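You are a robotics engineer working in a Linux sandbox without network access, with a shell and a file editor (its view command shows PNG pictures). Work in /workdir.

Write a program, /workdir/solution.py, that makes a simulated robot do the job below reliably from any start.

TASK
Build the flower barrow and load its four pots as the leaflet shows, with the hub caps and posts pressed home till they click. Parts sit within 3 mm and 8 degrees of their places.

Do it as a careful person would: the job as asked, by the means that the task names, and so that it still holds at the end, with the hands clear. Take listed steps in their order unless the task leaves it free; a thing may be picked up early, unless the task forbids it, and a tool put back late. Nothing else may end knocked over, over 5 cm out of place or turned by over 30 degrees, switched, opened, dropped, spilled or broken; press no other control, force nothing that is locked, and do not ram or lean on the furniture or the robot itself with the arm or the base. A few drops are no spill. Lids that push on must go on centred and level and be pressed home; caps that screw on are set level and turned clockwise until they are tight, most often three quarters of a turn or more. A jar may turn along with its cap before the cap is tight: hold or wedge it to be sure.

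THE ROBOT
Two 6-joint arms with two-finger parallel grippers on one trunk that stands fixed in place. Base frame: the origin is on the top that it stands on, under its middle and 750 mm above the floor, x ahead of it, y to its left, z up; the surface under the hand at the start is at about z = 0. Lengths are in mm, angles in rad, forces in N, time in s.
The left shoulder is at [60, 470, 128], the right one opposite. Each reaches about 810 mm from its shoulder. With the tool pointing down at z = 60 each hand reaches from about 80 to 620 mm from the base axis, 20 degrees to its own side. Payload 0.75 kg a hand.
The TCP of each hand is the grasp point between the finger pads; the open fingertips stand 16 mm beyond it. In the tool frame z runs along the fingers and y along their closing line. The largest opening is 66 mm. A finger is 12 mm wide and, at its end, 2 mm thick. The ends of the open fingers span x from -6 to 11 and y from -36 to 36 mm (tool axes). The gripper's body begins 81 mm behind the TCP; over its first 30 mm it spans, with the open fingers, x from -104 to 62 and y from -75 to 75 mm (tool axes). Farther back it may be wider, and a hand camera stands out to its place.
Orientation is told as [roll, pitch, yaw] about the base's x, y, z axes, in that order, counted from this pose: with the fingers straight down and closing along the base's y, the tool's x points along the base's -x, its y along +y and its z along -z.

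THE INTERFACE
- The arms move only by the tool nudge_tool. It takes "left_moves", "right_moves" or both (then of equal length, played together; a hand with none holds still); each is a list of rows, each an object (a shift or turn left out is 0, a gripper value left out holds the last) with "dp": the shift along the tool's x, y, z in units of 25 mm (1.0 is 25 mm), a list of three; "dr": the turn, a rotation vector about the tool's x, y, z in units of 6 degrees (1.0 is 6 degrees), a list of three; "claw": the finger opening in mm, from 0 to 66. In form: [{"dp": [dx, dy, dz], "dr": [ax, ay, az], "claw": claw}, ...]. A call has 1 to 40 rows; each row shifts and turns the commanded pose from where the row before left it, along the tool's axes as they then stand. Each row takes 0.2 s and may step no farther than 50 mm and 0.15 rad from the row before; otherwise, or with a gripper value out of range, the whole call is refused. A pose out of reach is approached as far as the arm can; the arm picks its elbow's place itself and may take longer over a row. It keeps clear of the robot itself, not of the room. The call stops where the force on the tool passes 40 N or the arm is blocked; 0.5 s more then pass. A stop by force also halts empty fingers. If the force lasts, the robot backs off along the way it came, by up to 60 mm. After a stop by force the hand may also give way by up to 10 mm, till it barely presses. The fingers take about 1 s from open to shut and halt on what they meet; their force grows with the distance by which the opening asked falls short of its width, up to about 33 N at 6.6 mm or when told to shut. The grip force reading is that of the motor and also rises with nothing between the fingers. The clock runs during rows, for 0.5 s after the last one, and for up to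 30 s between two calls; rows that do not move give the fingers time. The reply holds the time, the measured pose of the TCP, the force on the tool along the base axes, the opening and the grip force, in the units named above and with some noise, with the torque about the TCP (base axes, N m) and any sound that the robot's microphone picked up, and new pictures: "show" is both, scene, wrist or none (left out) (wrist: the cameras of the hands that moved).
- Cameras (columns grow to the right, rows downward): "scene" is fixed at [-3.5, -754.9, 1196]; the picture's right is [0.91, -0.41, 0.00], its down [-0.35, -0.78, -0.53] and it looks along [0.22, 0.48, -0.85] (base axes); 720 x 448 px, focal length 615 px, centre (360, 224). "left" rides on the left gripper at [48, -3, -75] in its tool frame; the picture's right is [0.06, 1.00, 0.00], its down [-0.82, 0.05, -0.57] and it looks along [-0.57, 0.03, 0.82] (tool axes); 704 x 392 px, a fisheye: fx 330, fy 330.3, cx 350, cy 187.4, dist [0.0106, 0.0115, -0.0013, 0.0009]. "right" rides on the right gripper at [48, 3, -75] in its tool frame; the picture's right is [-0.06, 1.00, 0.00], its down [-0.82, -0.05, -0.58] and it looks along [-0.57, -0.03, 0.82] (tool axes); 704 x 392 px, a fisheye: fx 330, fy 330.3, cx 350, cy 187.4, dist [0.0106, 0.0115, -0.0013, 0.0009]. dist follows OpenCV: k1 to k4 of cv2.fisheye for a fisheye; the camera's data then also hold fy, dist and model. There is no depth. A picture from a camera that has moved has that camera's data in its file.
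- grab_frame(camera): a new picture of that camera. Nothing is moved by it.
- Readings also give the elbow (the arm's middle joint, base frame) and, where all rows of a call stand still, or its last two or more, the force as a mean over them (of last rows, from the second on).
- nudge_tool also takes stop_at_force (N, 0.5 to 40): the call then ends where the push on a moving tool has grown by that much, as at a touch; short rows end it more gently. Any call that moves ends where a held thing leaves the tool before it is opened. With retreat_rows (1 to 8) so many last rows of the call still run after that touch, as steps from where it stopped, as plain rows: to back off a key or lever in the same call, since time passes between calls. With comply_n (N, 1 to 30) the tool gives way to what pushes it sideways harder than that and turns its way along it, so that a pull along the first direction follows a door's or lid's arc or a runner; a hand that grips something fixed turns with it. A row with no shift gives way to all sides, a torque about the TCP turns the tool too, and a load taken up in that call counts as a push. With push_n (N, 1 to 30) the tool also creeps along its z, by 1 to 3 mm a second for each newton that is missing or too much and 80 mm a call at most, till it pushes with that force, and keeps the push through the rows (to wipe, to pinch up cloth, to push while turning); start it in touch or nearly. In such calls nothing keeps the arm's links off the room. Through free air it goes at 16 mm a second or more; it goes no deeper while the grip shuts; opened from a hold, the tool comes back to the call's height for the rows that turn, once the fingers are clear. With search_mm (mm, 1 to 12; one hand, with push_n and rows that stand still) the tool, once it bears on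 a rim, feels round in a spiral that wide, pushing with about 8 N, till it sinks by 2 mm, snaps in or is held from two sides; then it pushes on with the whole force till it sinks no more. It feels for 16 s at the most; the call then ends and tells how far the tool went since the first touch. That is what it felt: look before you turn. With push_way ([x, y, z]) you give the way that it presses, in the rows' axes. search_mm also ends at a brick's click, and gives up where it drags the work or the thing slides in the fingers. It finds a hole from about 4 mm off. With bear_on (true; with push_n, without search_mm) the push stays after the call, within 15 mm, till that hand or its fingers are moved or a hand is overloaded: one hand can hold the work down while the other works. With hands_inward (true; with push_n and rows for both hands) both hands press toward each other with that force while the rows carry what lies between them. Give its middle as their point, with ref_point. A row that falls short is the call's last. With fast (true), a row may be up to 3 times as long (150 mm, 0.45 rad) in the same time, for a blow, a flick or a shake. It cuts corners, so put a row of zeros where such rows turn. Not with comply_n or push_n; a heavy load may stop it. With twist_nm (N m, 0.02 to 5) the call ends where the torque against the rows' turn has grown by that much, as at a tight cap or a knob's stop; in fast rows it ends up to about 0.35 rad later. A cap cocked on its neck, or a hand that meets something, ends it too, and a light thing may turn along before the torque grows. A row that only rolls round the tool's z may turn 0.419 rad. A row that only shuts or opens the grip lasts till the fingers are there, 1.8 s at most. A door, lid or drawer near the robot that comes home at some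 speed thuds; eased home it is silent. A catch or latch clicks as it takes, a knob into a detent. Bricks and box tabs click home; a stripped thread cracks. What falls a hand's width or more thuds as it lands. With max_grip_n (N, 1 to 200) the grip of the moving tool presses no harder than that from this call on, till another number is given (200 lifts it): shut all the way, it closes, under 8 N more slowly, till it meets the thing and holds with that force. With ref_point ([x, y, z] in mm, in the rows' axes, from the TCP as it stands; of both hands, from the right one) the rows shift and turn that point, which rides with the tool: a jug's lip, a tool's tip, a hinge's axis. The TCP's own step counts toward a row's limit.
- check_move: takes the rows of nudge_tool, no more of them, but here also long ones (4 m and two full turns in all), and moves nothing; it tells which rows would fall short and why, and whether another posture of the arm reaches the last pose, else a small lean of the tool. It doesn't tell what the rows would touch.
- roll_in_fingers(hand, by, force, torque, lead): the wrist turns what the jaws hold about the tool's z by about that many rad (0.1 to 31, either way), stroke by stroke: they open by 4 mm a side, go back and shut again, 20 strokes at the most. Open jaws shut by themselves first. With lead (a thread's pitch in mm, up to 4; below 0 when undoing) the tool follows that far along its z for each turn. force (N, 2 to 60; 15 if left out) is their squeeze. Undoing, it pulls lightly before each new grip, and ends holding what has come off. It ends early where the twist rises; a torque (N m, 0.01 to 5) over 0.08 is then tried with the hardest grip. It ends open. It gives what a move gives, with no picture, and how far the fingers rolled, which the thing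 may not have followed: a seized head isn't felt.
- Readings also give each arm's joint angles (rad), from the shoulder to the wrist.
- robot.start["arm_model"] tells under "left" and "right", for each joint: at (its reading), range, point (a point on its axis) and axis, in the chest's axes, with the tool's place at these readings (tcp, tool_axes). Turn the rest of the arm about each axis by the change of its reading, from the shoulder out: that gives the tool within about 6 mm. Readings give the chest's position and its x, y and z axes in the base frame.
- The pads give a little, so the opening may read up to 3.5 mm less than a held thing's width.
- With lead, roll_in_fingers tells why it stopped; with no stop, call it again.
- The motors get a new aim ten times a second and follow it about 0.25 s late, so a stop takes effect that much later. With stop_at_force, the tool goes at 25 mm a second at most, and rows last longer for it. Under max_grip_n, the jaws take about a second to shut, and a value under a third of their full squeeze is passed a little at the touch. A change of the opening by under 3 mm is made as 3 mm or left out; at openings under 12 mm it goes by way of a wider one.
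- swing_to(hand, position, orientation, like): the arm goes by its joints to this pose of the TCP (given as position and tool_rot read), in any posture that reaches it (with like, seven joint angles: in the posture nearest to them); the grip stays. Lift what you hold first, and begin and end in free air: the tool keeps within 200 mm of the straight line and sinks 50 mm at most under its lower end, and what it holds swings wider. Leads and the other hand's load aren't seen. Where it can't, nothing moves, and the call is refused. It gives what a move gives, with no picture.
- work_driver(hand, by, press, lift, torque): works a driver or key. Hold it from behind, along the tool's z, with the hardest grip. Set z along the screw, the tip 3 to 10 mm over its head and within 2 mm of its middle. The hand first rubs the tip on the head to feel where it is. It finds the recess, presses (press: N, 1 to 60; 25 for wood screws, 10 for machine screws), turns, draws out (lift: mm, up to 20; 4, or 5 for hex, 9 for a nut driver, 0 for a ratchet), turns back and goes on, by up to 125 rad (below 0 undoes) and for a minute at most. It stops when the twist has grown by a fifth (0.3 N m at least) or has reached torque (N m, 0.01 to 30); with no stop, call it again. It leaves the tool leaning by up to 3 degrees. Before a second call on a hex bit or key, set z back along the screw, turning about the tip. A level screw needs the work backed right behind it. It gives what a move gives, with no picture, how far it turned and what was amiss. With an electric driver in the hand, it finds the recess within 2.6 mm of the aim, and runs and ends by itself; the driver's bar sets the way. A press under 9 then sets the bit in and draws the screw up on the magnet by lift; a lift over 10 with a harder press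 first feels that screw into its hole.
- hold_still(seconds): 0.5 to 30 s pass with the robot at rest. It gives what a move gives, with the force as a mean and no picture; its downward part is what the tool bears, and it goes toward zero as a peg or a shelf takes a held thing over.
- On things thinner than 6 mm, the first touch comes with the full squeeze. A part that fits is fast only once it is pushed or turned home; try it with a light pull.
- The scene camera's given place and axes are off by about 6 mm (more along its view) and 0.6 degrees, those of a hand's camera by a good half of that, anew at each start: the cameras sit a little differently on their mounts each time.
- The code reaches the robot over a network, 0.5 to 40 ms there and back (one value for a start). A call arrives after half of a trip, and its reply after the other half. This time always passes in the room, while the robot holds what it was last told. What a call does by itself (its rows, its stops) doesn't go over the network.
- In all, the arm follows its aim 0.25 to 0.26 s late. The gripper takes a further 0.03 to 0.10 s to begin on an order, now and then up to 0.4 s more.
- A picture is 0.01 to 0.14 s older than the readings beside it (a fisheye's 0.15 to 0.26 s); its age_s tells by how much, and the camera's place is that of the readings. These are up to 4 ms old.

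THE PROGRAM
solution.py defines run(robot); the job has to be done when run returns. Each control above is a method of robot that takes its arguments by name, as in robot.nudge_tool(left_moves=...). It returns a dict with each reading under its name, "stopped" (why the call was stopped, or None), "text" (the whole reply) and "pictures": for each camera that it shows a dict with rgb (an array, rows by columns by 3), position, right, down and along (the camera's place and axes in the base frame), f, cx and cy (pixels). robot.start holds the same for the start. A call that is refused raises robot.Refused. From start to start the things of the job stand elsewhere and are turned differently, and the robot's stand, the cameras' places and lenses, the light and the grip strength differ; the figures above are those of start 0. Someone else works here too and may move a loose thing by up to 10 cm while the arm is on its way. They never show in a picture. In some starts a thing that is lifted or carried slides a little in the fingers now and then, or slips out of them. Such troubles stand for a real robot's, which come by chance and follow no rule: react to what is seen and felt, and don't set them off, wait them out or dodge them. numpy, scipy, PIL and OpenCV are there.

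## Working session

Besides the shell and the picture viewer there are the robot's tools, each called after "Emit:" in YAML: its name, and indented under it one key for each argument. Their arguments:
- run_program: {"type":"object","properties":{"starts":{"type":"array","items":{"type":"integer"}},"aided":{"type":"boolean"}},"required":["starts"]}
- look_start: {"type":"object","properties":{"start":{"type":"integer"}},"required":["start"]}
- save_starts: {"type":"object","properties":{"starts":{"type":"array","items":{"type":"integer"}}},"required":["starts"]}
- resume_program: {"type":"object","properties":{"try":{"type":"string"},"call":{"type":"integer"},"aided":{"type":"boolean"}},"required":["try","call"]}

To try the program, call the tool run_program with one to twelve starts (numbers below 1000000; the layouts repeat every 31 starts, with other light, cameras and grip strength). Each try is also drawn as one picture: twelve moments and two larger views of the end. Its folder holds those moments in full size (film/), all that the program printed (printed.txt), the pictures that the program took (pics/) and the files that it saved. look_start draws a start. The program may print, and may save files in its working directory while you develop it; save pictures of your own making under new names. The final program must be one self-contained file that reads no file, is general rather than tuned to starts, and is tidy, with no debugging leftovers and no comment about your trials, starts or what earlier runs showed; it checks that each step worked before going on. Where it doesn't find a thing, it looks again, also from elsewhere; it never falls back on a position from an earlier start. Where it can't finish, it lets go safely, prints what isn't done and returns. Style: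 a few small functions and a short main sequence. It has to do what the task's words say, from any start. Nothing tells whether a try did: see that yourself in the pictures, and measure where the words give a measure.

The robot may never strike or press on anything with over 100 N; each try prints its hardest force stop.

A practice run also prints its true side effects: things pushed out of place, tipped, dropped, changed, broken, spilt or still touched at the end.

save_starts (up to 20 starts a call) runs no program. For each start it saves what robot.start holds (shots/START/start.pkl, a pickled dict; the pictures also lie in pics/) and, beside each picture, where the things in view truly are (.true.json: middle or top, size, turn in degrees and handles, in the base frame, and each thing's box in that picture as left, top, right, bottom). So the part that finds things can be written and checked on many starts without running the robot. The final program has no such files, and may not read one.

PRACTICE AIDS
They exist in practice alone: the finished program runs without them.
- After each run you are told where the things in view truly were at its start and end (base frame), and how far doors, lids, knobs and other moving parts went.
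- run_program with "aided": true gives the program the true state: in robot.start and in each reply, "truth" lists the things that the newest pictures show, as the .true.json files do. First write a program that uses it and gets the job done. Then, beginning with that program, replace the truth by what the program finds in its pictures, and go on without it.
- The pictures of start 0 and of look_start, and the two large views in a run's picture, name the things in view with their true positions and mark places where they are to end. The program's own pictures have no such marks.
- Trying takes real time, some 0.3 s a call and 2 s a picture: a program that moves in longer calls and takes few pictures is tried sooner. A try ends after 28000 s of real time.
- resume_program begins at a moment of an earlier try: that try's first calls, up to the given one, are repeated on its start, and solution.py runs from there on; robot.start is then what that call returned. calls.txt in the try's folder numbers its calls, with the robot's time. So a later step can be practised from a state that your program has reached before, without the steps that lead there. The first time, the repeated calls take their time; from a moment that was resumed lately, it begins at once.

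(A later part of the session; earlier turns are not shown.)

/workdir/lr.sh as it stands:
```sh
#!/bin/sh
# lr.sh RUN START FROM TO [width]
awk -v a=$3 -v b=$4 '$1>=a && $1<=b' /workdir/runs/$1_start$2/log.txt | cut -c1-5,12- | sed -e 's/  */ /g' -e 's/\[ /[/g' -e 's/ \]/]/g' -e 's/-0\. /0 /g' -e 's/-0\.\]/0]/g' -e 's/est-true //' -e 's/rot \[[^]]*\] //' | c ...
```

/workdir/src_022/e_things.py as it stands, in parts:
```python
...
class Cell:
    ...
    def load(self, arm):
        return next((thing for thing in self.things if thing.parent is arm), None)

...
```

```bash
cd /workdir/dev; cat > t6.py <<'E'
import sys,pickle,glob,numpy as np
run=sys.argv[1]; name=sys.argv[2]
for s in sys.argv[3:]:
    last=None
    for f in sorted(glob.glob(f'/workdir/runs/{run}_start{s}/o/*.pkl')):
        d=pickle.load(open(f,'rb'))
        for x in d['truth']:
            if name in x['name']:
                k=(tuple(np.round(np.array(x['centre'])/15)),round(x.get('tilt',0)/15))
                held=[p for n,L,p in d['cell']['things'] if n in name][:1]
                if k!=last and held[0] not in('left','right'): print(s,f[-7:-4],d['call'],x['centre'],x['yaw'],x.get('tilt'),held)
                last=k
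E
python t6.py 022 awning 9 13 18 23; cd ..; ./lr.sh 022 18 558 604 120 | grep -vE "move|relax|claw|LOOK"
```

```text
9 001 3 [397.0, -255.0, 12.0] -77.0 0 [None]
9 001 3 [309.0, 229.0, 74.0] -55.0 0 [None]
9 001 3 [341.0, 184.0, 74.0] -55.0 0 [None]
9 002 6 [397.0, -255.0, 12.0] -77.0 0 [None]
9 002 6 [309.0, 229.0, 74.0] -55.0 0 [None]
9 002 6 [341.0, 184.0, 74.0] -55.0 0 [None]
9 003 8 [397.0, -255.0, 12.0] -77.0 0 [None]
9 003 8 [309.0, 229.0, 74.0] -55.0 0 [None]
9 003 8 [341.0, 184.0, 74.0] -55.0 0 [None]
9 004 11 [397.0, -255.0, 12.0] -77.0 0 [None]
9 004 11 [309.0, 229.0, 74.0] -55.0 0 [None]
9 004 11 [341.0, 184.0, 74.0] -55.0 0 [None]
9 005 14 [397.0, -255.0, 12.0] -77.0 0 [None]
9 005 14 [309.0, 229.0, 74.0] -55.0 0 [None]
9 005 14 [341.0, 184.0, 74.0] -55.0 0 [None]
9 006 16 [397.0, -255.0, 12.0] -77.0 0 [None]
9 006 16 [309.0, 229.0, 74.0] -55.0 0 [None]
9 006 16 [341.0, 184.0, 74.0] -55.0 0 [None]
9 007 18 [397.0, -255.0, 12.0] -77.0 0 [None]
9 007 18 [309.0, 229.0, 74.0] -55.0 0 [None]
9 007 18 [341.0, 184.0, 74.0] -55.0 0 [None]
9 008 20 [397.0, -255.0, 12.0] -77.0 0 [None]
9 008 20 [309.0, 229.0, 74.0] -55.0 0 [None]
9 008 20 [341.0, 184.0, 74.0] -55.0 0 [None]
9 009 22 [397.0, -255.0, 12.0] -77.0 0 [None]
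9 009 22 [309.0, 229.0, 74.0] -55.0 0 [None]
9 009 22 [341.0, 184.0, 74.0] -55.0 0 [None]
9 010 25 [397.0, -255.0, 12.0] -77.0 0 [None]
9 010 25 [309.0, 229.0, 74.0] -55.0 0 [None]
9 010 25 [341.0, 184.0, 74.0] -55.0 0 [None]
9 011 28 [397.0, -255.0, 12.0] -77.0 0 [None]
9 011 28 [309.0, 229.0, 74.0] -55.0 0 [None]
9 011 28 [341.0, 184.0, 74.0] -55.0 0 [None]
9 012 31 [397.0, -255.0, 12.0] -77.0 0 [None]
9 012 31 [309.0, 229.0, 74.0] -55.0 0 [None]
9 012 31 [341.0, 184.0, 74.0] -55.0 0 [None]
9 013 33 [397.0, -255.0, 12.0] -77.0 0 [None]
9 013 33 [309.0, 229.0, 74.0] -55.0 0 [None]
9 013 33 [341.0, 184.0, 74.0] -55.0 0 [None]
9 014 35 [397.0, -255.0, 12.0] -77.0 0 [None]
9 014 35 [309.0, 229.0, 74.0] -55.0 0 [None]
9 014 35 [341.0, 184.0, 74.0] -55.0 0 [None]
9 015 37 [397.0, -255.0, 12.0] -77.0 0 [None]
9 015 37 [309.0, 229.0, 74.0] -55.0 0 [None]
9 015 37 [341.0, 184.0, 74.0] -55.0 0 [None]
9 016 40 [397.0, -255.0, 12.0] -77.0 0 [None]
9 016 40 [309.0, 229.0, 74.0] -55.0 0 [None]
9 016 40 [341.0, 184.0, 74.0] -55.0 0 [None]
9 017 42 [397.0, -255.0, 12.0] -77.0 0 [None]
9 017 42 [309.0, 229.0, 74.0] -55.0 0 [None]
9 017 42 [341.0, 184.0, 74.0] -55.0 0 [None]
9 018 44 [397.0, -255.0, 12.0] -77.0 0 [None]
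9 018 44 [309.0, 229.0, 74.0] -55.0 0 [None]
9 018 44 [341.0, 184.0, 74.0] -55.0 0 [None]
9 019 46 [397.0, -255.0, 12.0] -77.0 0 [None]
9 019 46 [309.0, 229.0, 74.0] -55.0 0 [None]
9 019 46 [341.0, 184.0, 74.0] -55.0 0 [None]
9 020 48 [397.0, -255.0, 12.0] -77.0 0 [None]
9 020 48 [309.0, 229.0, 74.0] -55.0 0 [None]
9 020 48 [341.0, 184.0, 74.0] -55.0 0 [None]
9 021 50 [397.0, -255.0, 12.0] -77.0 0 [None]
9 021 50 [309.0, 229.0, 74.0] -55.0 0 [None]
9 021 50 [341.0, 184.0, 74.0] -55.0 0 [None]
9 022 52 [397.0, -255.0, 12.0] -77.0 0 [None]
9 022 52 [309.0, 229.0, 74.0] -55.0 0 [None]
9 022 52 [341.0, 184.0, 74.0] -55.0 0 [None]
9 023 54 [397.0, -255.0, 12.0] -77.0 0 [None]
9 023 54 [309.0, 229.0, 74.0] -55.0 0 [None]
9 023 54 [341.0, 184.0, 74.0] -55.0 0 [None]
9 024 57 [397.0, -255.0, 12.0] -77.0 0 [None]
9 024 57 [309.0, 229.0, 74.0] -55.0 0 [None]
9 024 57 [341.0, 184.0, 74.0] -55.0 0 [None]
9 025 65 [397.0, -255.0, 12.0] -77.0 0 [None]
9 025 65 [309.0, 229.0, 74.0] -55.0 0 [None]
9 025 65 [341.0, 184.0, 74.0] -55.0 0 [None]
9 026 73 [397.0, -255.0, 12.0] -77.0 0 [None]
9 026 73 [309.0, 229.0, 74.0] -55.0 0 [None]
9 026 73 [341.0, 184.0, 74.0] -55.0 0 [None]
9 027 81 [397.0, -255.0, 12.0] -77.0 0 [None]
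9 027 81 [309.0, 229.0, 74.0] -55.0 0 [None]
9 027 81 [341.0, 184.0, 74.0] -55.0 0 [None]
9 028 87 [397.0, -255.0, 12.0] -77.0 0 [None]
9 028 87 [309.0, 229.0, 74.0] -55.0 0 [None]
9 028 87 [341.0, 184.0, 74.0] -55.0 0 [None]
9 029 91 [397.0, -255.0, 12.0] -77.0 0 [None]
9 029 91 [309.0, 229.0, 74.0] -55.0 0 [None]
9 029 91 [341.0, 184.0, 74.0] -55.0 0 [None]
9 030 93 [397.0, -255.0, 12.0] -77.0 0 [None]
9 030 93 [309.0, 229.0, 74.0] -55.0 0 [None]
9 030 93 [341.0, 184.0, 74.0] -55.0 0 [None]
9 031 95 [397.0, -255.0, 12.0] -77.0 0 [None]
9 031 95 [309.0, 229.0, 74.0] -55.0 0 [None]
9 031 95 [341.0, 184.0, 74.0] -55.0 0 [None]
9 032 97 [397.0, -255.0, 12.0] -77.0 0 [None]
9 032 97 [309.0, 229.0, 74.0] -55.0 0 [None]
9 032 97 [341.0, 184.0, 74.0] -55.0 0 [None]
9 033 106 [397.0, -255.0, 12.0] -77.0 0 [None]
9 033 106 [309.0, 229.0, 74.0] -55.0 0 [None]
9 033 106 [341.0, 184.0, 74.0] -55.0 0 [None]
9 034 111 [397.0, -255.0, 12.0] -77.0 0 [None]
9 034 111 [309.0, 229.0, 74.0] -55.0 0 [None]
9 034 111 [341.0, 184.0, 74.0] -55.0 0 [None]
9 035 120 [397.0, -255.0, 12.0] -77.0 0 [None]
9 035 120 [309.0, 229.0, 74.0] -55.0 0 [None]
9 035 120 [341.0, 184.0, 74.0] -55.0 0 [None]
9 036 127 [397.0, -255.0, 12.0] -77.0 0 [None]
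9 036 127 [309.0, 229.0, 74.0] -55.0 0 [None]
9 036 127 [341.0, 184.0, 74.0] -55.0 0 [None]
9 037 131 [397.0, -255.0, 12.0] -77.0 0 [None]
9 037 131 [309.0, 229.0, 74.0] -55.0 0 [None]
9 037 131 [341.0, 184.0, 74.0] -55.0 0 [None]
9 038 135 [397.0, -255.0, 12.0] -77.0 0 [None]
9 038 135 [309.0, 229.0, 74.0] -55.0 0 [None]
9 038 135 [341.0, 184.0, 74.0] -55.0 0 [None]
9 039 137 [397.0, -255.0, 12.0] -77.0 0 [None]
9 039 137 [309.0, 229.0, 74.0] -55.0 0 [None]
9 039 137 [341.0, 184.0, 74.0] -55.0 0 [None]
9 040 139 [397.0, -255.0, 12.0] -77.0 0 [None]
9 040 139 [309.0, 229.0, 74.0] -55.0 0 [None]
9 040 139 [341.0, 184.0, 74.0] -55.0 0 [None]
9 041 148 [397.0, -255.0, 12.0] -77.0 0 [None]
9 041 148 [309.0, 229.0, 74.0] -55.0 0 [None]
9 041 148 [341.0, 184.0, 74.0] -55.0 0 [None]
9 042 154 [397.0, -255.0, 12.0] -77.0 0 [None]
9 042 154 [309.0, 229.0, 74.0] -55.0 0 [None]
9 042 154 [341.0, 184.0, 74.0] -55.0 0 [None]
9 043 163 [397.0, -255.0, 12.0] -77.0 0 [None]
9 043 163 [309.0, 229.0, 74.0] -55.0 0 [None]
9 043 163 [341.0, 184.0, 74.0] -55.0 0 [None]
9 044 173 [397.0, -255.0, 12.0] -77.0 0 [None]
9 044 173 [309.0, 229.0, 74.0] -55.0 0 [None]
9 044 173 [341.0, 184.0, 74.0] -55.0 0 [None]
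9 045 184 [397.0, -255.0, 12.0] -77.0 0 [None]
9 045 184 [309.0, 229.0, 74.0] -55.0 0 [None]
9 045 184 [341.0, 184.0, 74.0] -55.0 0 [None]
9 046 190 [397.0, -255.0, 12.0] -77.0 0 [None]
9 046 190 [309.0, 229.0, 74.0] -55.0 0 [None]
9 046 190 [341.0, 184.0, 74.0] -55.0 0 [None]
9 047 194 [397.0, -255.0, 12.0] -77.0 0 [None]
9 047 194 [309.0, 229.0, 74.0] -55.0 0 [None]
9 047 194 [341.0, 184.0, 74.0] -55.0 0 [None]
9 048 199 [397.0, -255.0, 12.0] -77.0 0 [None]
9 048 199 [309.0, 229.0, 74.0] -55.0 0 [None]
9 048 199 [341.0, 184.0, 74.0] -55.0 0 [None]
9 049 201 [397.0, -255.0, 12.0] -77.0 0 [None]
9 049 201 [309.0, 229.0, 74.0] -55.0 0 [None]
9 049 201 [341.0, 184.0, 74.0] -55.0 0 [None]
9 050 210 [397.0, -255.0, 12.0] -77.0 0 [None]
9 050 210 [309.0, 229.0, 74.0] -55.0 0 [None]
9 050 210 [341.0, 184.0, 74.0] -55.0 0 [None]
9 051 216 [397.0, -255.0, 12.0] -77.0 0 [None]
9 051 216 [309.0, 229.0, 74.0] -55.0 0 [None]
9 051 216 [341.0, 184.0, 74.0] -55.0 0 [None]
9 052 225 [397.0, -255.0, 12.0] -77.0 0 [None]
9 052 225 [309.0, 229.0, 74.0] -55.0 0 [None]
9 052 225 [341.0, 184.0, 74.0] -55.0 0 [None]
9 053 233 [397.0, -255.0, 12.0] -77.0 0 [None]
9 053 233 [309.0, 229.0, 74.0] -55.0 0 [None]
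9 053 233 [341.0, 184.0, 74.0] -55.0 0 [None]
9 054 237 [397.0, -255.0, 12.0] -77.0 0 [None]
9 054 237 [309.0, 229.0, 74.0] -55.0 0 [None]
9 054 237 [341.0, 184.0, 74.0] -55.0 0 [None]
9 055 244 [397.0, -255.0, 12.0] -77.0 0 [None]
9 055 244 [309.0, 229.0, 74.0] -55.0 0 [None]
9 055 244 [341.0, 184.0, 74.0] -55.0 0 [None]
9 056 250 [397.0, -255.0, 12.0] -77.0 0 [None]
9 056 250 [309.0, 229.0, 74.0] -55.0 0 [None]
9 056 250 [341.0, 184.0, 74.0] -55.0 0 [None]
9 057 255 [397.0, -255.0, 12.0] -77.0 0 [None]
9 057 255 [309.0, 229.0, 74.0] -55.0 0 [None]
9 057 255 [341.0, 184.0, 74.0] -55.0 0 [None]
9 058 257 [397.0, -255.0, 12.0] -77.0 0 [None]
9 058 257 [309.0, 229.0, 74.0] -55.0 0 [None]
9 058 257 [341.0, 184.0, 74.0] -55.0 0 [None]
9 059 266 [397.0, -255.0, 12.0] -77.0 0 [None]
9 059 266 [309.0, 229.0, 74.0] -55.0 0 [None]
9 059 266 [341.0, 184.0, 74.0] -55.0 0 [None]
9 060 272 [397.0, -255.0, 12.0] -77.0 0 [None]
9 060 272 [309.0, 229.0, 74.0] -55.0 0 [None]
9 060 272 [341.0, 184.0, 74.0] -55.0 0 [None]
9 061 283 [397.0, -255.0, 12.0] -77.0 0 [None]
9 061 283 [309.0, 229.0, 74.0] -55.0 0 [None]
9 061 283 [341.0, 184.0, 74.0] -55.0 0 [None]
9 062 287 [397.0, -255.0, 12.0] -77.0 0 [None]
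9 062 287 [309.0, 229.0, 74.0] -55.0 0 [None]
9 062 287 [341.0, 184.0, 74.0] -55.0 0 [None]
9 063 290 [397.0, -255.0, 12.0] -77.0 0 [None]
9 063 290 [309.0, 229.0, 74.0] -55.0 0 [None]
9 063 290 [341.0, 184.0, 74.0] -55.0 0 [None]
9 064 292 [397.0, -255.0, 12.0] -77.0 0 [None]
9 064 292 [309.0, 229.0, 74.0] -55.0 0 [None]
9 064 292 [341.0, 184.0, 74.0] -55.0 0 [None]
9 065 297 [397.0, -255.0, 12.0] -77.0 0 [None]
9 065 297 [309.0, 229.0, 74.0] -55.0 0 [None]
9 065 297 [341.0, 184.0, 74.0] -55.0 0 [None]
9 066 300 [397.0, -255.0, 12.0] -77.0 0 [None]
9 066 300 [309.0, 229.0, 74.0] -55.0 0 [None]
9 066 300 [341.0, 184.0, 74.0] -55.0 0 [None]
9 067 308 [397.0, -255.0, 12.0] -77.0 0 [None]
9 067 308 [309.0, 229.0, 74.0] -55.0 0 [None]
9 067 308 [341.0, 184.0, 74.0] -55.0 0 [None]
9 068 312 [397.0, -255.0, 12.0] -77.0 0 [None]
9 068 312 [309.0, 229.0, 74.0] -55.0 0 [None]
9 068 312 [341.0, 184.0, 74.0] -55.0 0 [None]
9 069 315 [397.0, -255.0, 12.0] -77.0 0 [None]
9 069 315 [309.0, 229.0, 74.0] -55.0 0 [None]
9 069 315 [341.0, 184.0, 74.0] -55.0 0 [None]
9 070 317 [397.0, -255.0, 12.0] -77.0 0 [None]
9 070 317 [309.0, 229.0, 74.0] -55.0 0 [None]
9 070 317 [341.0, 184.0, 74.0] -55.0 0 [None]
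9 071 322 [397.0, -255.0, 12.0] -77.0 0 [None]
9 071 322 [309.0, 229.0, 74.0] -55.0 0 [None]
9 071 322 [341.0, 184.0, 74.0] -55.0 0 [None]
9 072 325 [397.0, -255.0, 12.0] -77.0 0 [None]
9 072 325 [309.0, 229.0, 74.0] -55.0 0 [None]
9 072 325 [341.0, 184.0, 74.0] -55.0 0 [None]
9 073 333 [397.0, -255.0, 12.0] -77.0 0 [None]
9 073 333 [309.0, 229.0, 74.0] -55.0 0 [None]
9 073 333 [341.0, 184.0, 74.0] -55.0 0 [None]
9 074 337 [397.0, -255.0, 12.0] -77.0 0 [None]
9 074 337 [309.0, 229.0, 74.0] -55.0 0 [None]
9 074 337 [341.0, 184.0, 74.0] -55.0 0 [None]
9 075 339 [397.0, -255.0, 12.0] -77.0 0 [None]
9 075 339 [309.0, 229.0, 74.0] -55.0 0 [None]
9 075 339 [341.0, 184.0, 74.0] -55.0 0 [None]
9 076 341 [397.0, -255.0, 12.0] -77.0 0 [None]
9 076 341 [309.0, 229.0, 74.0] -55.0 0 [None]
9 076 341 [341.0, 184.0, 74.0] -55.0 0 [None]
9 077 346 [397.0, -255.0, 12.0] -77.0 0 [None]
9 077 346 [309.0, 229.0, 74.0] -55.0 0 [None]
9 077 346 [341.0, 184.0, 74.0] -55.0 0 [None]
9 078 349 [397.0, -255.0, 12.0] -77.0 0 [None]
9 078 349 [309.0, 229.0, 74.0] -55.0 0 [None]
9 078 349 [341.0, 184.0, 74.0] -55.0 0 [None]
9 079 357 [397.0, -255.0, 12.0] -77.0 0 [None]
9 079 357 [309.0, 229.0, 74.0] -55.0 0 [None]
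9 079 357 [341.0, 184.0, 74.0] -55.0 0 [None]
9 080 361 [397.0, -255.0, 12.0] -77.0 0 [None]
9 080 361 [309.0, 229.0, 74.0] -55.0 0 [None]
9 080 361 [341.0, 184.0, 74.0] -55.0 0 [None]
9 081 363 [397.0, -255.0, 12.0] -77.0 0 [None]
9 081 363 [309.0, 229.0, 74.0] -55.0 0 [None]
9 081 363 [341.0, 184.0, 74.0] -55.0 0 [None]
9 082 365 [397.0, -255.0, 12.0] -77.0 0 [None]
9 082 365 [309.0, 229.0, 74.0] -55.0 0 [None]
9 082 365 [341.0, 184.0, 74.0] -55.0 0 [None]
9 083 370 [397.0, -255.0, 12.0] -77.0 0 [None]
9 083 370 [309.0, 229.0, 74.0] -55.0 0 [None]
9 083 370 [341.0, 184.0, 74.0] -55.0 0 [None]
9 084 374 [397.0, -255.0, 12.0] -77.0 0 [None]
9 084 374 [309.0, 229.0, 74.0] -55.0 0 [None]
9 084 374 [341.0, 184.0, 74.0] -55.0 0 [None]
9 085 383 [397.0, -255.0, 12.0] -77.0 0 [None]
9 085 383 [309.0, 229.0, 74.0] -55.0 0 [None]
9 085 383 [341.0, 184.0, 74.0] -55.0 0 [None]
9 086 385 [397.0, -255.0, 12.0] -77.0 0 [None]
9 086 385 [309.0, 229.0, 74.0] -55.0 0 [None]
9 086 385 [341.0, 184.0, 74.0] -55.0 0 [None]
9 087 390 [397.0, -255.0, 12.0] -77.0 0 [None]
9 087 390 [309.0, 229.0, 74.0] -55.0 0 [None]
9 087 390 [341.0, 184.0, 74.0] -55.0 0 [None]
9 088 393 [397.0, -255.0, 12.0] -77.0 0 [None]
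9 088 393 [309.0, 229.0, 74.0] -55.0 0 [None]
9 088 393 [341.0, 184.0, 74.0] -55.0 0 [None]
9 089 395 [397.0, -255.0, 12.0] -77.0 0 [None]
9 089 395 [309.0, 229.0, 74.0] -55.0 0 [None]
9 089 395 [341.0, 184.0, 74.0] -55.0 0 [None]
9 090 400 [397.0, -255.0, 12.0] -77.0 0 [None]
9 090 400 [309.0, 229.0, 74.0] -55.0 0 [None]
9 090 400 [341.0, 184.0, 74.0] -55.0 0 [None]
9 091 402 [397.0, -255.0, 12.0] -77.0 0 [None]
9 091 402 [309.0, 229.0, 74.0] -55.0 0 [None]
9 091 402 [341.0, 184.0, 74.0] -55.0 0 [None]
9 092 404 [397.0, -255.0, 12.0] -77.0 0 [None]
9 092 404 [309.0, 229.0, 74.0] -55.0 0 [None]
9 092 404 [341.0, 184.0, 74.0] -55.0 0 [None]
9 093 412 [397.0, -255.0, 12.0] -77.0 0 [None]
9 093 412 [309.0, 229.0, 74.0] -55.0 0 [None]
9 093 412 [341.0, 184.0, 74.0] -55.0 0 [None]
9 094 414 [397.0, -255.0, 12.0] -77.0 0 [None]
9 094 414 [309.0, 229.0, 74.0] -55.0 0 [None]
9 094 414 [341.0, 184.0, 74.0] -55.0 0 [None]
9 095 416 [397.0, -255.0, 12.0] -77.0 0 [None]
9 095 416 [309.0, 229.0, 74.0] -55.0 0 [None]
9 095 416 [341.0, 184.0, 74.0] -55.0 0 [None]
9 096 419 [397.0, -255.0, 12.0] -77.0 0 [None]
9 096 419 [309.0, 229.0, 74.0] -55.0 0 [None]
9 096 419 [341.0, 184.0, 74.0] -55.0 0 [None]
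9 097 427 [397.0, -255.0, 12.0] -77.0 0 [None]
9 097 427 [309.0, 229.0, 74.0] -55.0 0 [None]
9 097 427 [341.0, 184.0, 74.0] -55.0 0 [None]
9 098 434 [397.0, -255.0, 12.0] -77.0 0 [None]
9 098 434 [309.0, 229.0, 74.0] -55.0 0 [None]
9 098 434 [341.0, 184.0, 74.0] -55.0 0 [None]
9 099 436 [397.0, -255.0, 12.0] -77.0 0 [None]
9 099 436 [309.0, 229.0, 74.0] -55.0 0 [None]
9 099 436 [341.0, 184.0, 74.0] -55.0 0 [None]
9 100 440 [397.0, -255.0, 12.0] -77.0 0 [None]
9 100 440 [309.0, 229.0, 74.0] -55.0 0 [None]
9 100 440 [341.0, 184.0, 74.0] -55.0 0 [None]
9 101 442 [397.0, -255.0, 12.0] -77.0 0 [None]
9 101 442 [309.0, 229.0, 74.0] -55.0 0 [None]
9 101 442 [341.0, 184.0, 74.0] -55.0 0 [None]
9 102 447 [397.0, -255.0, 12.0] -77.0 0 [None]
9 102 447 [309.0, 229.0, 74.0] -55.0 0 [None]
9 102 447 [341.0, 184.0, 74.0] -55.0 0 [None]
9 103 453 [397.0, -255.0, 12.0] -77.0 0 [None]
9 103 453 [309.0, 229.0, 74.0] -55.0 0 [None]
9 103 453 [341.0, 184.0, 74.0] -55.0 0 [None]
9 104 455 [397.0, -255.0, 12.0] -77.0 0 [None]
9 104 455 [309.0, 229.0, 74.0] -55.0 0 [None]
9 104 455 [341.0, 184.0, 74.0] -55.0 0 [None]
9 105 457 [397.0, -255.0, 12.0] -77.0 0 [None]
9 105 457 [309.0, 229.0, 74.0] -55.0 0 [None]
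9 105 457 [341.0, 184.0, 74.0] -55.0 0 [None]
9 106 462 [397.0, -255.0, 12.0] -77.0 0 [None]
9 106 462 [309.0, 229.0, 74.0] -55.0 0 [None]
9 106 462 [341.0, 184.0, 74.0] -55.0 0 [None]
9 107 466 [397.0, -255.0, 12.0] -77.0 0 [None]
9 107 466 [309.0, 229.0, 74.0] -55.0 0 [None]
9 107 466 [341.0, 184.0, 74.0] -55.0 0 [None]
9 108 474 [397.0, -255.0, 12.0] -77.0 0 [None]
9 108 474 [309.0, 229.0, 74.0] -55.0 0 [None]
9 108 474 [341.0, 184.0, 113.0] -55.0 0 [None]
9 109 480 [397.0, -255.0, 12.0] -77.0 0 [None]
9 109 480 [309.0, 229.0, 74.0] -55.0 0 [None]
< truncated lines 327-2097 >
....0, 108.0] -73.0 0 [None]
23 199 797 [144.0, -131.0, 12.0] -41.0 180 [None]
23 199 797 [307.0, -65.0, 108.0] -147.0 0 [None]
23 199 797 [115.0, 35.0, 108.0] -73.0 0 [None]
23 200 799 [144.0, -131.0, 12.0] -41.0 180 [None]
23 200 799 [307.0, -65.0, 108.0] -147.0 0 [None]
23 200 799 [115.0, 35.0, 108.0] -73.0 0 [None]
23 201 807 [144.0, -131.0, 12.0] -41.0 180 [None]
23 201 807 [307.0, -65.0, 108.0] -147.0 0 [None]
23 201 807 [115.0, 35.0, 108.0] -73.0 0 [None]
23 202 809 [144.0, -131.0, 12.0] -41.0 180 [None]
23 202 809 [307.0, -65.0, 108.0] -147.0 0 [None]
23 202 809 [115.0, 35.0, 108.0] -73.0 0 [None]
23 203 811 [144.0, -131.0, 12.0] -41.0 180 [None]
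23 203 811 [307.0, -65.0, 108.0] -147.0 0 [None]
23 203 811 [115.0, 35.0, 108.0] -73.0 0 [None]
23 204 813 [144.0, -131.0, 12.0] -41.0 180 [None]
23 204 813 [307.0, -65.0, 108.0] -147.0 0 [None]
23 204 813 [115.0, 35.0, 108.0] -73.0 0 [None]
23 205 815 [144.0, -131.0, 12.0] -41.0 180 [None]
23 205 815 [307.0, -65.0, 108.0] -147.0 0 [None]
23 205 815 [115.0, 35.0, 108.0] -73.0 0 [None]
23 206 817 [144.0, -131.0, 12.0] -41.0 180 [None]
23 206 817 [307.0, -65.0, 108.0] -147.0 0 [None]
23 206 817 [115.0, 35.0, 108.0] -73.0 0 [None]
23 207 819 [144.0, -131.0, 12.0] -41.0 180 [None]
23 207 819 [307.0, -65.0, 108.0] -147.0 0 [None]
23 207 819 [115.0, 35.0, 108.0] -73.0 0 [None]
23 208 821 [144.0, -131.0, 12.0] -41.0 180 [None]
23 208 821 [307.0, -65.0, 108.0] -147.0 0 [None]
23 208 821 [115.0, 35.0, 108.0] -73.0 0 [None]
23 209 823 [144.0, -131.0, 12.0] -41.0 180 [None]
23 209 823 [307.0, -65.0, 108.0] -147.0 0 [None]
23 209 823 [115.0, 35.0, 108.0] -73.0 0 [None]
23 210 825 [144.0, -131.0, 12.0] -41.0 180 [None]
23 210 825 [307.0, -65.0, 108.0] -147.0 0 [None]
23 210 825 [115.0, 35.0, 108.0] -73.0 0 [None]
23 211 827 [144.0, -131.0, 12.0] -41.0 180 [None]
23 211 827 [307.0, -65.0, 108.0] -147.0 0 [None]
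23 211 827 [115.0, 35.0, 108.0] -73.0 0 [None]
23 212 830 [144.0, -131.0, 12.0] -41.0 180 [None]
23 212 830 [307.0, -65.0, 108.0] -147.0 0 [None]
23 212 830 [115.0, 35.0, 108.0] -73.0 0 [None]
23 213 832 [144.0, -131.0, 12.0] -41.0 180 [None]
23 213 832 [307.0, -65.0, 108.0] -147.0 0 [None]
23 213 832 [115.0, 35.0, 108.0] -73.0 0 [None]
23 214 835 [144.0, -131.0, 12.0] -41.0 180 [None]
23 214 835 [307.0, -65.0, 108.0] -147.0 0 [None]
23 214 835 [115.0, 35.0, 108.0] -73.0 0 [None]
23 215 838 [144.0, -131.0, 12.0] -41.0 180 [None]
23 215 838 [307.0, -65.0, 108.0] -147.0 0 [None]
23 215 838 [115.0, 35.0, 108.0] -73.0 0 [None]
23 216 840 [144.0, -131.0, 12.0] -41.0 180 [None]
23 216 840 [307.0, -65.0, 108.0] -147.0 0 [None]
23 216 840 [115.0, 35.0, 108.0] -73.0 0 [None]
23 217 843 [144.0, -131.0, 12.0] -41.0 180 [None]
23 217 843 [307.0, -65.0, 108.0] -147.0 0 [None]
23 217 843 [115.0, 35.0, 108.0] -73.0 0 [None]
23 218 845 [144.0, -131.0, 12.0] -41.0 180 [None]
23 218 845 [307.0, -65.0, 108.0] -147.0 0 [None]
23 218 845 [115.0, 35.0, 108.0] -73.0 0 [None]
23 219 847 [144.0, -131.0, 12.0] -41.0 180 [None]
23 219 847 [307.0, -65.0, 108.0] -147.0 0 [None]
23 219 847 [115.0, 35.0, 108.0] -73.0 0 [None]
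23 220 855 [144.0, -131.0, 12.0] -41.0 180 [None]
23 220 855 [307.0, -65.0, 108.0] -147.0 0 [None]
23 220 855 [115.0, 35.0, 108.0] -73.0 0 [None]
23 221 857 [144.0, -131.0, 12.0] -41.0 180 [None]
23 221 857 [307.0, -65.0, 108.0] -147.0 0 [None]
23 221 857 [115.0, 35.0, 108.0] -73.0 0 [None]
23 222 859 [144.0, -131.0, 12.0] -41.0 180 [None]
23 222 859 [307.0, -65.0, 108.0] -147.0 0 [None]
23 222 859 [115.0, 35.0, 108.0] -73.0 0 [None]
23 223 861 [144.0, -131.0, 12.0] -41.0 180 [None]
23 223 861 [307.0, -65.0, 108.0] -147.0 0 [None]
23 223 861 [115.0, 35.0, 108.0] -73.0 0 [None]
23 224 863 [144.0, -131.0, 12.0] -41.0 180 [None]
23 224 863 [307.0, -65.0, 108.0] -147.0 0 [None]
23 224 863 [115.0, 35.0, 108.0] -73.0 0 [None]
23 225 865 [144.0, -131.0, 12.0] -41.0 180 [None]
23 225 865 [307.0, -65.0, 108.0] -147.0 0 [None]
23 225 865 [115.0, 35.0, 108.0] -73.0 0 [None]
23 226 868 [144.0, -131.0, 12.0] -41.0 180 [None]
23 226 868 [307.0, -65.0, 108.0] -147.0 0 [None]
23 226 868 [115.0, 35.0, 108.0] -73.0 0 [None]
23 227 870 [144.0, -131.0, 12.0] -41.0 180 [None]
23 227 870 [307.0, -65.0, 108.0] -147.0 0 [None]
23 227 870 [115.0, 35.0, 108.0] -73.0 0 [None]
23 228 872 [144.0, -131.0, 12.0] -41.0 180 [None]
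23 228 872 [307.0, -65.0, 108.0] -147.0 0 [None]
23 228 872 [115.0, 35.0, 108.0] -73.0 0 [None]
23 229 875 [144.0, -131.0, 12.0] -41.0 180 [None]
23 229 875 [307.0, -65.0, 108.0] -147.0 0 [None]
23 229 875 [115.0, 35.0, 108.0] -73.0 0 [None]
23 230 877 [144.0, -131.0, 12.0] -41.0 180 [None]
23 230 877 [307.0, -65.0, 108.0] -147.0 0 [None]
23 230 877 [115.0, 35.0, 108.0] -73.0 0 [None]
23 231 879 [144.0, -131.0, 12.0] -41.0 180 [None]
23 231 879 [307.0, -65.0, 108.0] -147.0 0 [None]
23 231 879 [115.0, 35.0, 108.0] -73.0 0 [None]
23 232 881 [144.0, -131.0, 12.0] -41.0 180 [None]
23 232 881 [307.0, -65.0, 108.0] -147.0 0 [None]
23 232 881 [115.0, 35.0, 108.0] -73.0 0 [None]
23 233 883 [144.0, -131.0, 12.0] -41.0 180 [None]
23 233 883 [307.0, -65.0, 108.0] -147.0 0 [None]
23 233 883 [115.0, 35.0, 108.0] -73.0 0 [None]
23 234 885 [144.0, -131.0, 12.0] -41.0 180 [None]
23 234 885 [307.0, -65.0, 108.0] -147.0 0 [None]
23 234 885 [115.0, 35.0, 108.0] -73.0 0 [None]
23 235 887 [144.0, -131.0, 12.0] -41.0 180 [None]
23 235 887 [307.0, -65.0, 108.0] -147.0 0 [None]
23 235 887 [115.0, 35.0, 108.0] -73.0 0 [None]
23 236 889 [144.0, -131.0, 12.0] -41.0 180 [None]
23 236 889 [307.0, -65.0, 108.0] -147.0 0 [None]
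23 236 889 [115.0, 35.0, 108.0] -73.0 0 [None]
23 237 891 [144.0, -131.0, 12.0] -41.0 180 [None]
23 237 891 [307.0, -65.0, 108.0] -147.0 0 [None]
23 237 891 [115.0, 35.0, 108.0] -73.0 0 [None]
23 238 899 [144.0, -131.0, 12.0] -41.0 180 [None]
23 238 899 [307.0, -65.0, 108.0] -147.0 0 [None]
23 238 899 [115.0, 35.0, 108.0] -73.0 0 [None]
23 239 901 [144.0, -131.0, 12.0] -41.0 180 [None]
23 239 901 [307.0, -65.0, 108.0] -147.0 0 [None]
23 239 901 [115.0, 35.0, 108.0] -73.0 0 [None]
23 240 903 [144.0, -131.0, 12.0] -41.0 180 [None]
23 240 903 [307.0, -65.0, 108.0] -147.0 0 [None]
23 240 903 [115.0, 35.0, 108.0] -73.0 0 [None]
23 241 905 [144.0, -131.0, 12.0] -41.0 180 [None]
23 241 905 [307.0, -65.0, 108.0] -147.0 0 [None]
23 241 905 [115.0, 35.0, 108.0] -73.0 0 [None]
23 242 907 [144.0, -131.0, 12.0] -41.0 180 [None]
23 242 907 [307.0, -65.0, 108.0] -147.0 0 [None]
23 242 907 [115.0, 35.0, 108.0] -73.0 0 [None]
23 243 909 [144.0, -131.0, 12.0] -41.0 180 [None]
23 243 909 [307.0, -65.0, 108.0] -147.0 0 [None]
23 243 909 [115.0, 35.0, 108.0] -73.0 0 [None]
23 244 911 [144.0, -131.0, 12.0] -41.0 180 [None]
23 244 911 [307.0, -65.0, 108.0] -147.0 0 [None]
23 244 911 [115.0, 35.0, 108.0] -73.0 0 [None]
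23 245 913 [144.0, -131.0, 12.0] -41.0 180 [None]
23 245 913 [307.0, -65.0, 108.0] -147.0 0 [None]
23 245 913 [115.0, 35.0, 108.0] -73.0 0 [None]
23 246 915 [144.0, -131.0, 12.0] -41.0 180 [None]
23 246 915 [307.0, -65.0, 108.0] -147.0 0 [None]
23 246 915 [115.0, 35.0, 108.0] -73.0 0 [None]
23 247 917 [144.0, -131.0, 12.0] -41.0 180 [None]
23 247 917 [307.0, -65.0, 108.0] -147.0 0 [None]
23 247 917 [115.0, 35.0, 108.0] -73.0 0 [None]
23 248 919 [144.0, -131.0, 12.0] -41.0 180 [None]
23 248 919 [307.0, -65.0, 108.0] -147.0 0 [None]
23 248 919 [115.0, 35.0, 108.0] -73.0 0 [None]
23 249 921 [144.0, -131.0, 12.0] -41.0 180 [None]
23 249 921 [307.0, -65.0, 108.0] -147.0 0 [None]
23 249 921 [115.0, 35.0, 108.0] -73.0 0 [None]
23 250 923 [144.0, -131.0, 12.0] -41.0 180 [None]
23 250 923 [307.0, -65.0, 108.0] -147.0 0 [None]
23 250 923 [115.0, 35.0, 108.0] -73.0 0 [None]
23 251 925 [144.0, -131.0, 12.0] -41.0 180 [None]
23 251 925 [307.0, -65.0, 108.0] -147.0 0 [None]
23 251 925 [115.0, 35.0, 108.0] -73.0 0 [None]
23 252 927 [144.0, -131.0, 12.0] -41.0 180 [None]
23 252 927 [307.0, -65.0, 108.0] -147.0 0 [None]
23 252 927 [115.0, 35.0, 108.0] -73.0 0 [None]
23 253 929 [144.0, -131.0, 12.0] -41.0 180 [None]
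23 253 929 [307.0, -65.0, 108.0] -147.0 0 [None]
23 253 929 [115.0, 35.0, 108.0] -73.0 0 [None]
23 254 931 [144.0, -131.0, 12.0] -41.0 180 [None]
23 254 931 [307.0, -65.0, 108.0] -147.0 0 [None]
23 254 931 [115.0, 35.0, 108.0] -73.0 0 [None]
23 255 943 [144.0, -131.0, 12.0] -41.0 180 [None]
23 255 943 [307.0, -65.0, 108.0] -147.0 0 [None]
23 255 943 [115.0, 35.0, 108.0] -73.0 0 [None]
23 256 945 [144.0, -131.0, 12.0] -41.0 180 [None]
23 256 945 [307.0, -65.0, 108.0] -147.0 0 [None]
23 256 945 [115.0, 35.0, 108.0] -73.0 0 [None]
23 257 947 [144.0, -131.0, 12.0] -41.0 180 [None]
23 257 947 [307.0, -65.0, 108.0] -147.0 0 [None]
23 257 947 [115.0, 35.0, 108.0] -73.0 0 [None]
23 258 949 [144.0, -131.0, 12.0] -41.0 180 [None]
23 258 949 [307.0, -65.0, 108.0] -147.0 0 [None]
23 258 949 [115.0, 35.0, 108.0] -73.0 0 [None]
23 259 951 [144.0, -131.0, 12.0] -41.0 180 [None]
23 259 951 [307.0, -65.0, 108.0] -147.0 0 [None]
23 259 951 [115.0, 35.0, 108.0] -73.0 0 [None]
23 260 953 [144.0, -131.0, 12.0] -41.0 180 [None]
23 260 953 [307.0, -65.0, 108.0] -147.0 0 [None]
23 260 953 [115.0, 35.0, 108.0] -73.0 0 [None]
23 261 955 [144.0, -131.0, 12.0] -41.0 180 [None]
23 261 955 [307.0, -65.0, 108.0] -147.0 0 [None]
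23 261 955 [115.0, 35.0, 108.0] -73.0 0 [None]
23 262 957 [144.0, -131.0, 12.0] -41.0 180 [None]
23 262 957 [307.0, -65.0, 108.0] -147.0 0 [None]
23 262 957 [115.0, 35.0, 108.0] -73.0 0 [None]
23 263 959 [144.0, -131.0, 12.0] -41.0 180 [None]
23 263 959 [307.0, -65.0, 108.0] -147.0 0 [None]
23 263 959 [115.0, 35.0, 108.0] -73.0 0 [None]
23 264 961 [144.0, -131.0, 12.0] -41.0 180 [None]
23 264 961 [307.0, -65.0, 108.0] -147.0 0 [None]
23 264 961 [115.0, 35.0, 108.0] -73.0 0 [None]
23 265 963 [144.0, -131.0, 12.0] -41.0 180 [None]
23 265 963 [307.0, -65.0, 108.0] -147.0 0 [None]
23 265 963 [115.0, 35.0, 108.0] -73.0 0 [None]
23 266 965 [144.0, -131.0, 12.0] -41.0 180 [None]
23 266 965 [307.0, -65.0, 108.0] -147.0 0 [None]
23 266 965 [115.0, 35.0, 108.0] -73.0 0 [None]
23 267 967 [144.0, -131.0, 12.0] -41.0 180 [None]
23 267 967 [307.0, -65.0, 108.0] -147.0 0 [None]
23 267 967 [115.0, 35.0, 108.0] -73.0 0 [None]
23 268 970 [144.0, -131.0, 12.0] -41.0 180 [None]
23 268 970 [307.0, -65.0, 108.0] -147.0 0 [None]
23 268 970 [115.0, 35.0, 108.0] -73.0 0 [None]
23 269 972 [144.0, -131.0, 12.0] -41.0 180 [None]
23 269 972 [307.0, -65.0, 108.0] -147.0 0 [None]
23 269 972 [115.0, 35.0, 108.0] -73.0 0 [None]
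23 270 975 [144.0, -131.0, 12.0] -41.0 180 [None]
23 270 975 [307.0, -65.0, 108.0] -147.0 0 [None]
23 270 975 [115.0, 35.0, 108.0] -73.0 0 [None]
23 271 989 [144.0, -131.0, 12.0] -41.0 180 [None]
23 271 989 [307.0, -65.0, 108.0] -147.0 0 [None]
23 271 989 [115.0, 35.0, 108.0] -73.0 0 [None]
23 272 991 [144.0, -131.0, 12.0] -41.0 180 [None]
23 272 991 [307.0, -65.0, 108.0] -147.0 0 [None]
23 272 991 [115.0, 35.0, 108.0] -73.0 0 [None]
23 273 993 [144.0, -131.0, 12.0] -41.0 180 [None]
23 273 993 [307.0, -65.0, 108.0] -147.0 0 [None]
23 273 993 [115.0, 35.0, 108.0] -73.0 0 [None]
23 274 995 [144.0, -131.0, 12.0] -41.0 180 [None]
23 274 995 [307.0, -65.0, 108.0] -147.0 0 [None]
23 274 995 [115.0, 35.0, 108.0] -73.0 0 [None]
23 275 1002 [144.0, -131.0, 12.0] -41.0 180 [None]
23 275 1002 [307.0, -65.0, 108.0] -147.0 0 [None]
23 275 1002 [115.0, 35.0, 108.0] -73.0 0 [None]
23 276 1004 [144.0, -131.0, 12.0] -41.0 180 [None]
23 276 1004 [307.0, -65.0, 108.0] -147.0 0 [None]
23 276 1004 [115.0, 35.0, 108.0] -73.0 0 [None]
23 277 1010 [144.0, -131.0, 12.0] -41.0 180 [None]
23 277 1010 [307.0, -65.0, 108.0] -147.0 0 [None]
23 277 1010 [115.0, 35.0, 108.0] -73.0 0 [None]
23 278 1012 [144.0, -131.0, 12.0] -41.0 180 [None]
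23 278 1012 [307.0, -65.0, 108.0] -147.0 0 [None]
23 278 1012 [115.0, 35.0, 108.0] -73.0 0 [None]
23 279 1014 [144.0, -131.0, 12.0] -41.0 180 [None]
23 279 1014 [307.0, -65.0, 108.0] -147.0 0 [None]
23 279 1014 [115.0, 35.0, 108.0] -73.0 0 [None]
23 280 1016 [144.0, -131.0, 12.0] -41.0 180 [None]
23 280 1016 [307.0, -65.0, 108.0] -147.0 0 [None]
23 280 1016 [115.0, 35.0, 108.0] -73.0 0 [None]
23 281 1022 [144.0, -131.0, 12.0] -41.0 180 [None]
23 281 1022 [307.0, -65.0, 108.0] -147.0 0 [None]
23 281 1022 [115.0, 35.0, 108.0] -73.0 0 [None]
23 282 1024 [144.0, -131.0, 12.0] -41.0 180 [None]
23 282 1024 [307.0, -65.0, 108.0] -147.0 0 [None]
23 282 1024 [115.0, 35.0, 108.0] -73.0 0 [None]
23 283 1026 [144.0, -131.0, 12.0] -41.0 180 [None]
23 283 1026 [307.0, -65.0, 108.0] -147.0 0 [None]
23 283 1026 [115.0, 35.0, 108.0] -73.0 0 [None]
23 284 1032 [144.0, -131.0, 12.0] -41.0 180 [None]
23 284 1032 [307.0, -65.0, 108.0] -147.0 0 [None]
23 284 1032 [115.0, 35.0, 108.0] -73.0 0 [None]
23 285 1034 [144.0, -131.0, 12.0] -41.0 180 [None]
23 285 1034 [307.0, -65.0, 108.0] -147.0 0 [None]
23 285 1034 [115.0, 35.0, 108.0] -73.0 0 [None]
23 286 1036 [144.0, -131.0, 12.0] -41.0 180 [None]
23 286 1036 [307.0, -65.0, 108.0] -147.0 0 [None]
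23 286 1036 [115.0, 35.0, 108.0] -73.0 0 [None]
23 287 1042 [144.0, -131.0, 12.0] -41.0 180 [None]
23 287 1042 [307.0, -65.0, 108.0] -147.0 0 [None]
23 287 1042 [115.0, 35.0, 108.0] -73.0 0 [None]
23 288 1044 [144.0, -131.0, 12.0] -41.0 180 [None]
23 288 1044 [307.0, -65.0, 108.0] -147.0 0 [None]
23 288 1044 [115.0, 35.0, 108.0] -73.0 0 [None]
 559 find body
 559 detect body q 0.00 [253.5 -6.3 0.] on [[6.5 -2.9 0.] yaw 0.2 tilt 0.0/0]
 559 -> LOST [253.5 -6.3 0.] [[6.5 -2.9 0.] yaw 0.2 tilt 0.0/0]
 561 find body
 561 detect body q 0.85 [255.1 -6.7 -0.7] on [[8.2 -3. -0.8] yaw -0.2 tilt 0.4/0]
 561 -> found [255.1 -6.7 -0.7] [[8.2 -3. -0.8] yaw -0.2 tilt 0.4/0]
 561 === JOB awning real 1146s cpu 49s
 561 do_job awning
 562 approach
 564 TROUBLE the body isn't where it was
 564 back_out
 564 -> back_out None offsets [-0.4 73.5 52.5] [-0.4 72.5 51.9]
 564 recover
 570 !! stopped in row 6 (right hand): the held thing left the tool; the commanded pose is now the measured one heard: t
 570 TROUBLE the right arm was stopped in row 6 (right hand): the held thing left the tool; the commanded pose is now th
 570 recover
 576 survey body,awning
 578 find body
 578 detect body q 0.68 [251.6 -6.6 -0.5] on [[4.6 -3.1 -0.5] yaw -0.5 tilt 0.2/0]
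 578 look_at body
 580 detect body q 0.90 [253.8 -7.6 -0.7] on [[6.5 -4.1 -1.] yaw 0.5 tilt 0.8/0]
 580 -> found [253.8 -7.6 -0.7] [[6.5 -4.1 -1.] yaw 0.5 tilt 0.8/0]
 580 find awning
 580 detect awning q 0.94 [328.6 -160.3 0.5] on [[2.7 -4.3 0] yaw 0.4 tilt 0.5/0]
 580 -> found [328.6 -160.3 0.5] [[2.7 -4.3 0] yaw 0.4 tilt 0.5/0]
 580 === JOB awning real 1181s cpu 50s
 580 do_job awning
 581 take_hold right awning [7.7 0. 17.6] 59
 589 approach
 593 -> approach None offsets [-0.5 -0.4 39.6] [-0.5 1.1 40.2]
 593 peck
 596 look
 597 -> look None offsets [-1. 0.8 13.] [-1. 0.3 13.2]
 602 !! None heard: pop, pop
 602 offsets [0.7 1.7 3.9] [0.7 1.3 3.] mateF [0.8 0.1 -0.4]
 602 look
 603 -> look None offsets [0.8 1.8 1.6] [0.8 1.5 4.7]
 603 -> peck True offsets [0.8 1.8 1.6] [0.8 1.5 4.7]
 603 push_home
 604 offsets [-1.3 0.1 -2.5] [-1.3 -1.6 3.2] mateF [0.8 0.2 -0.3]
 604 look
```

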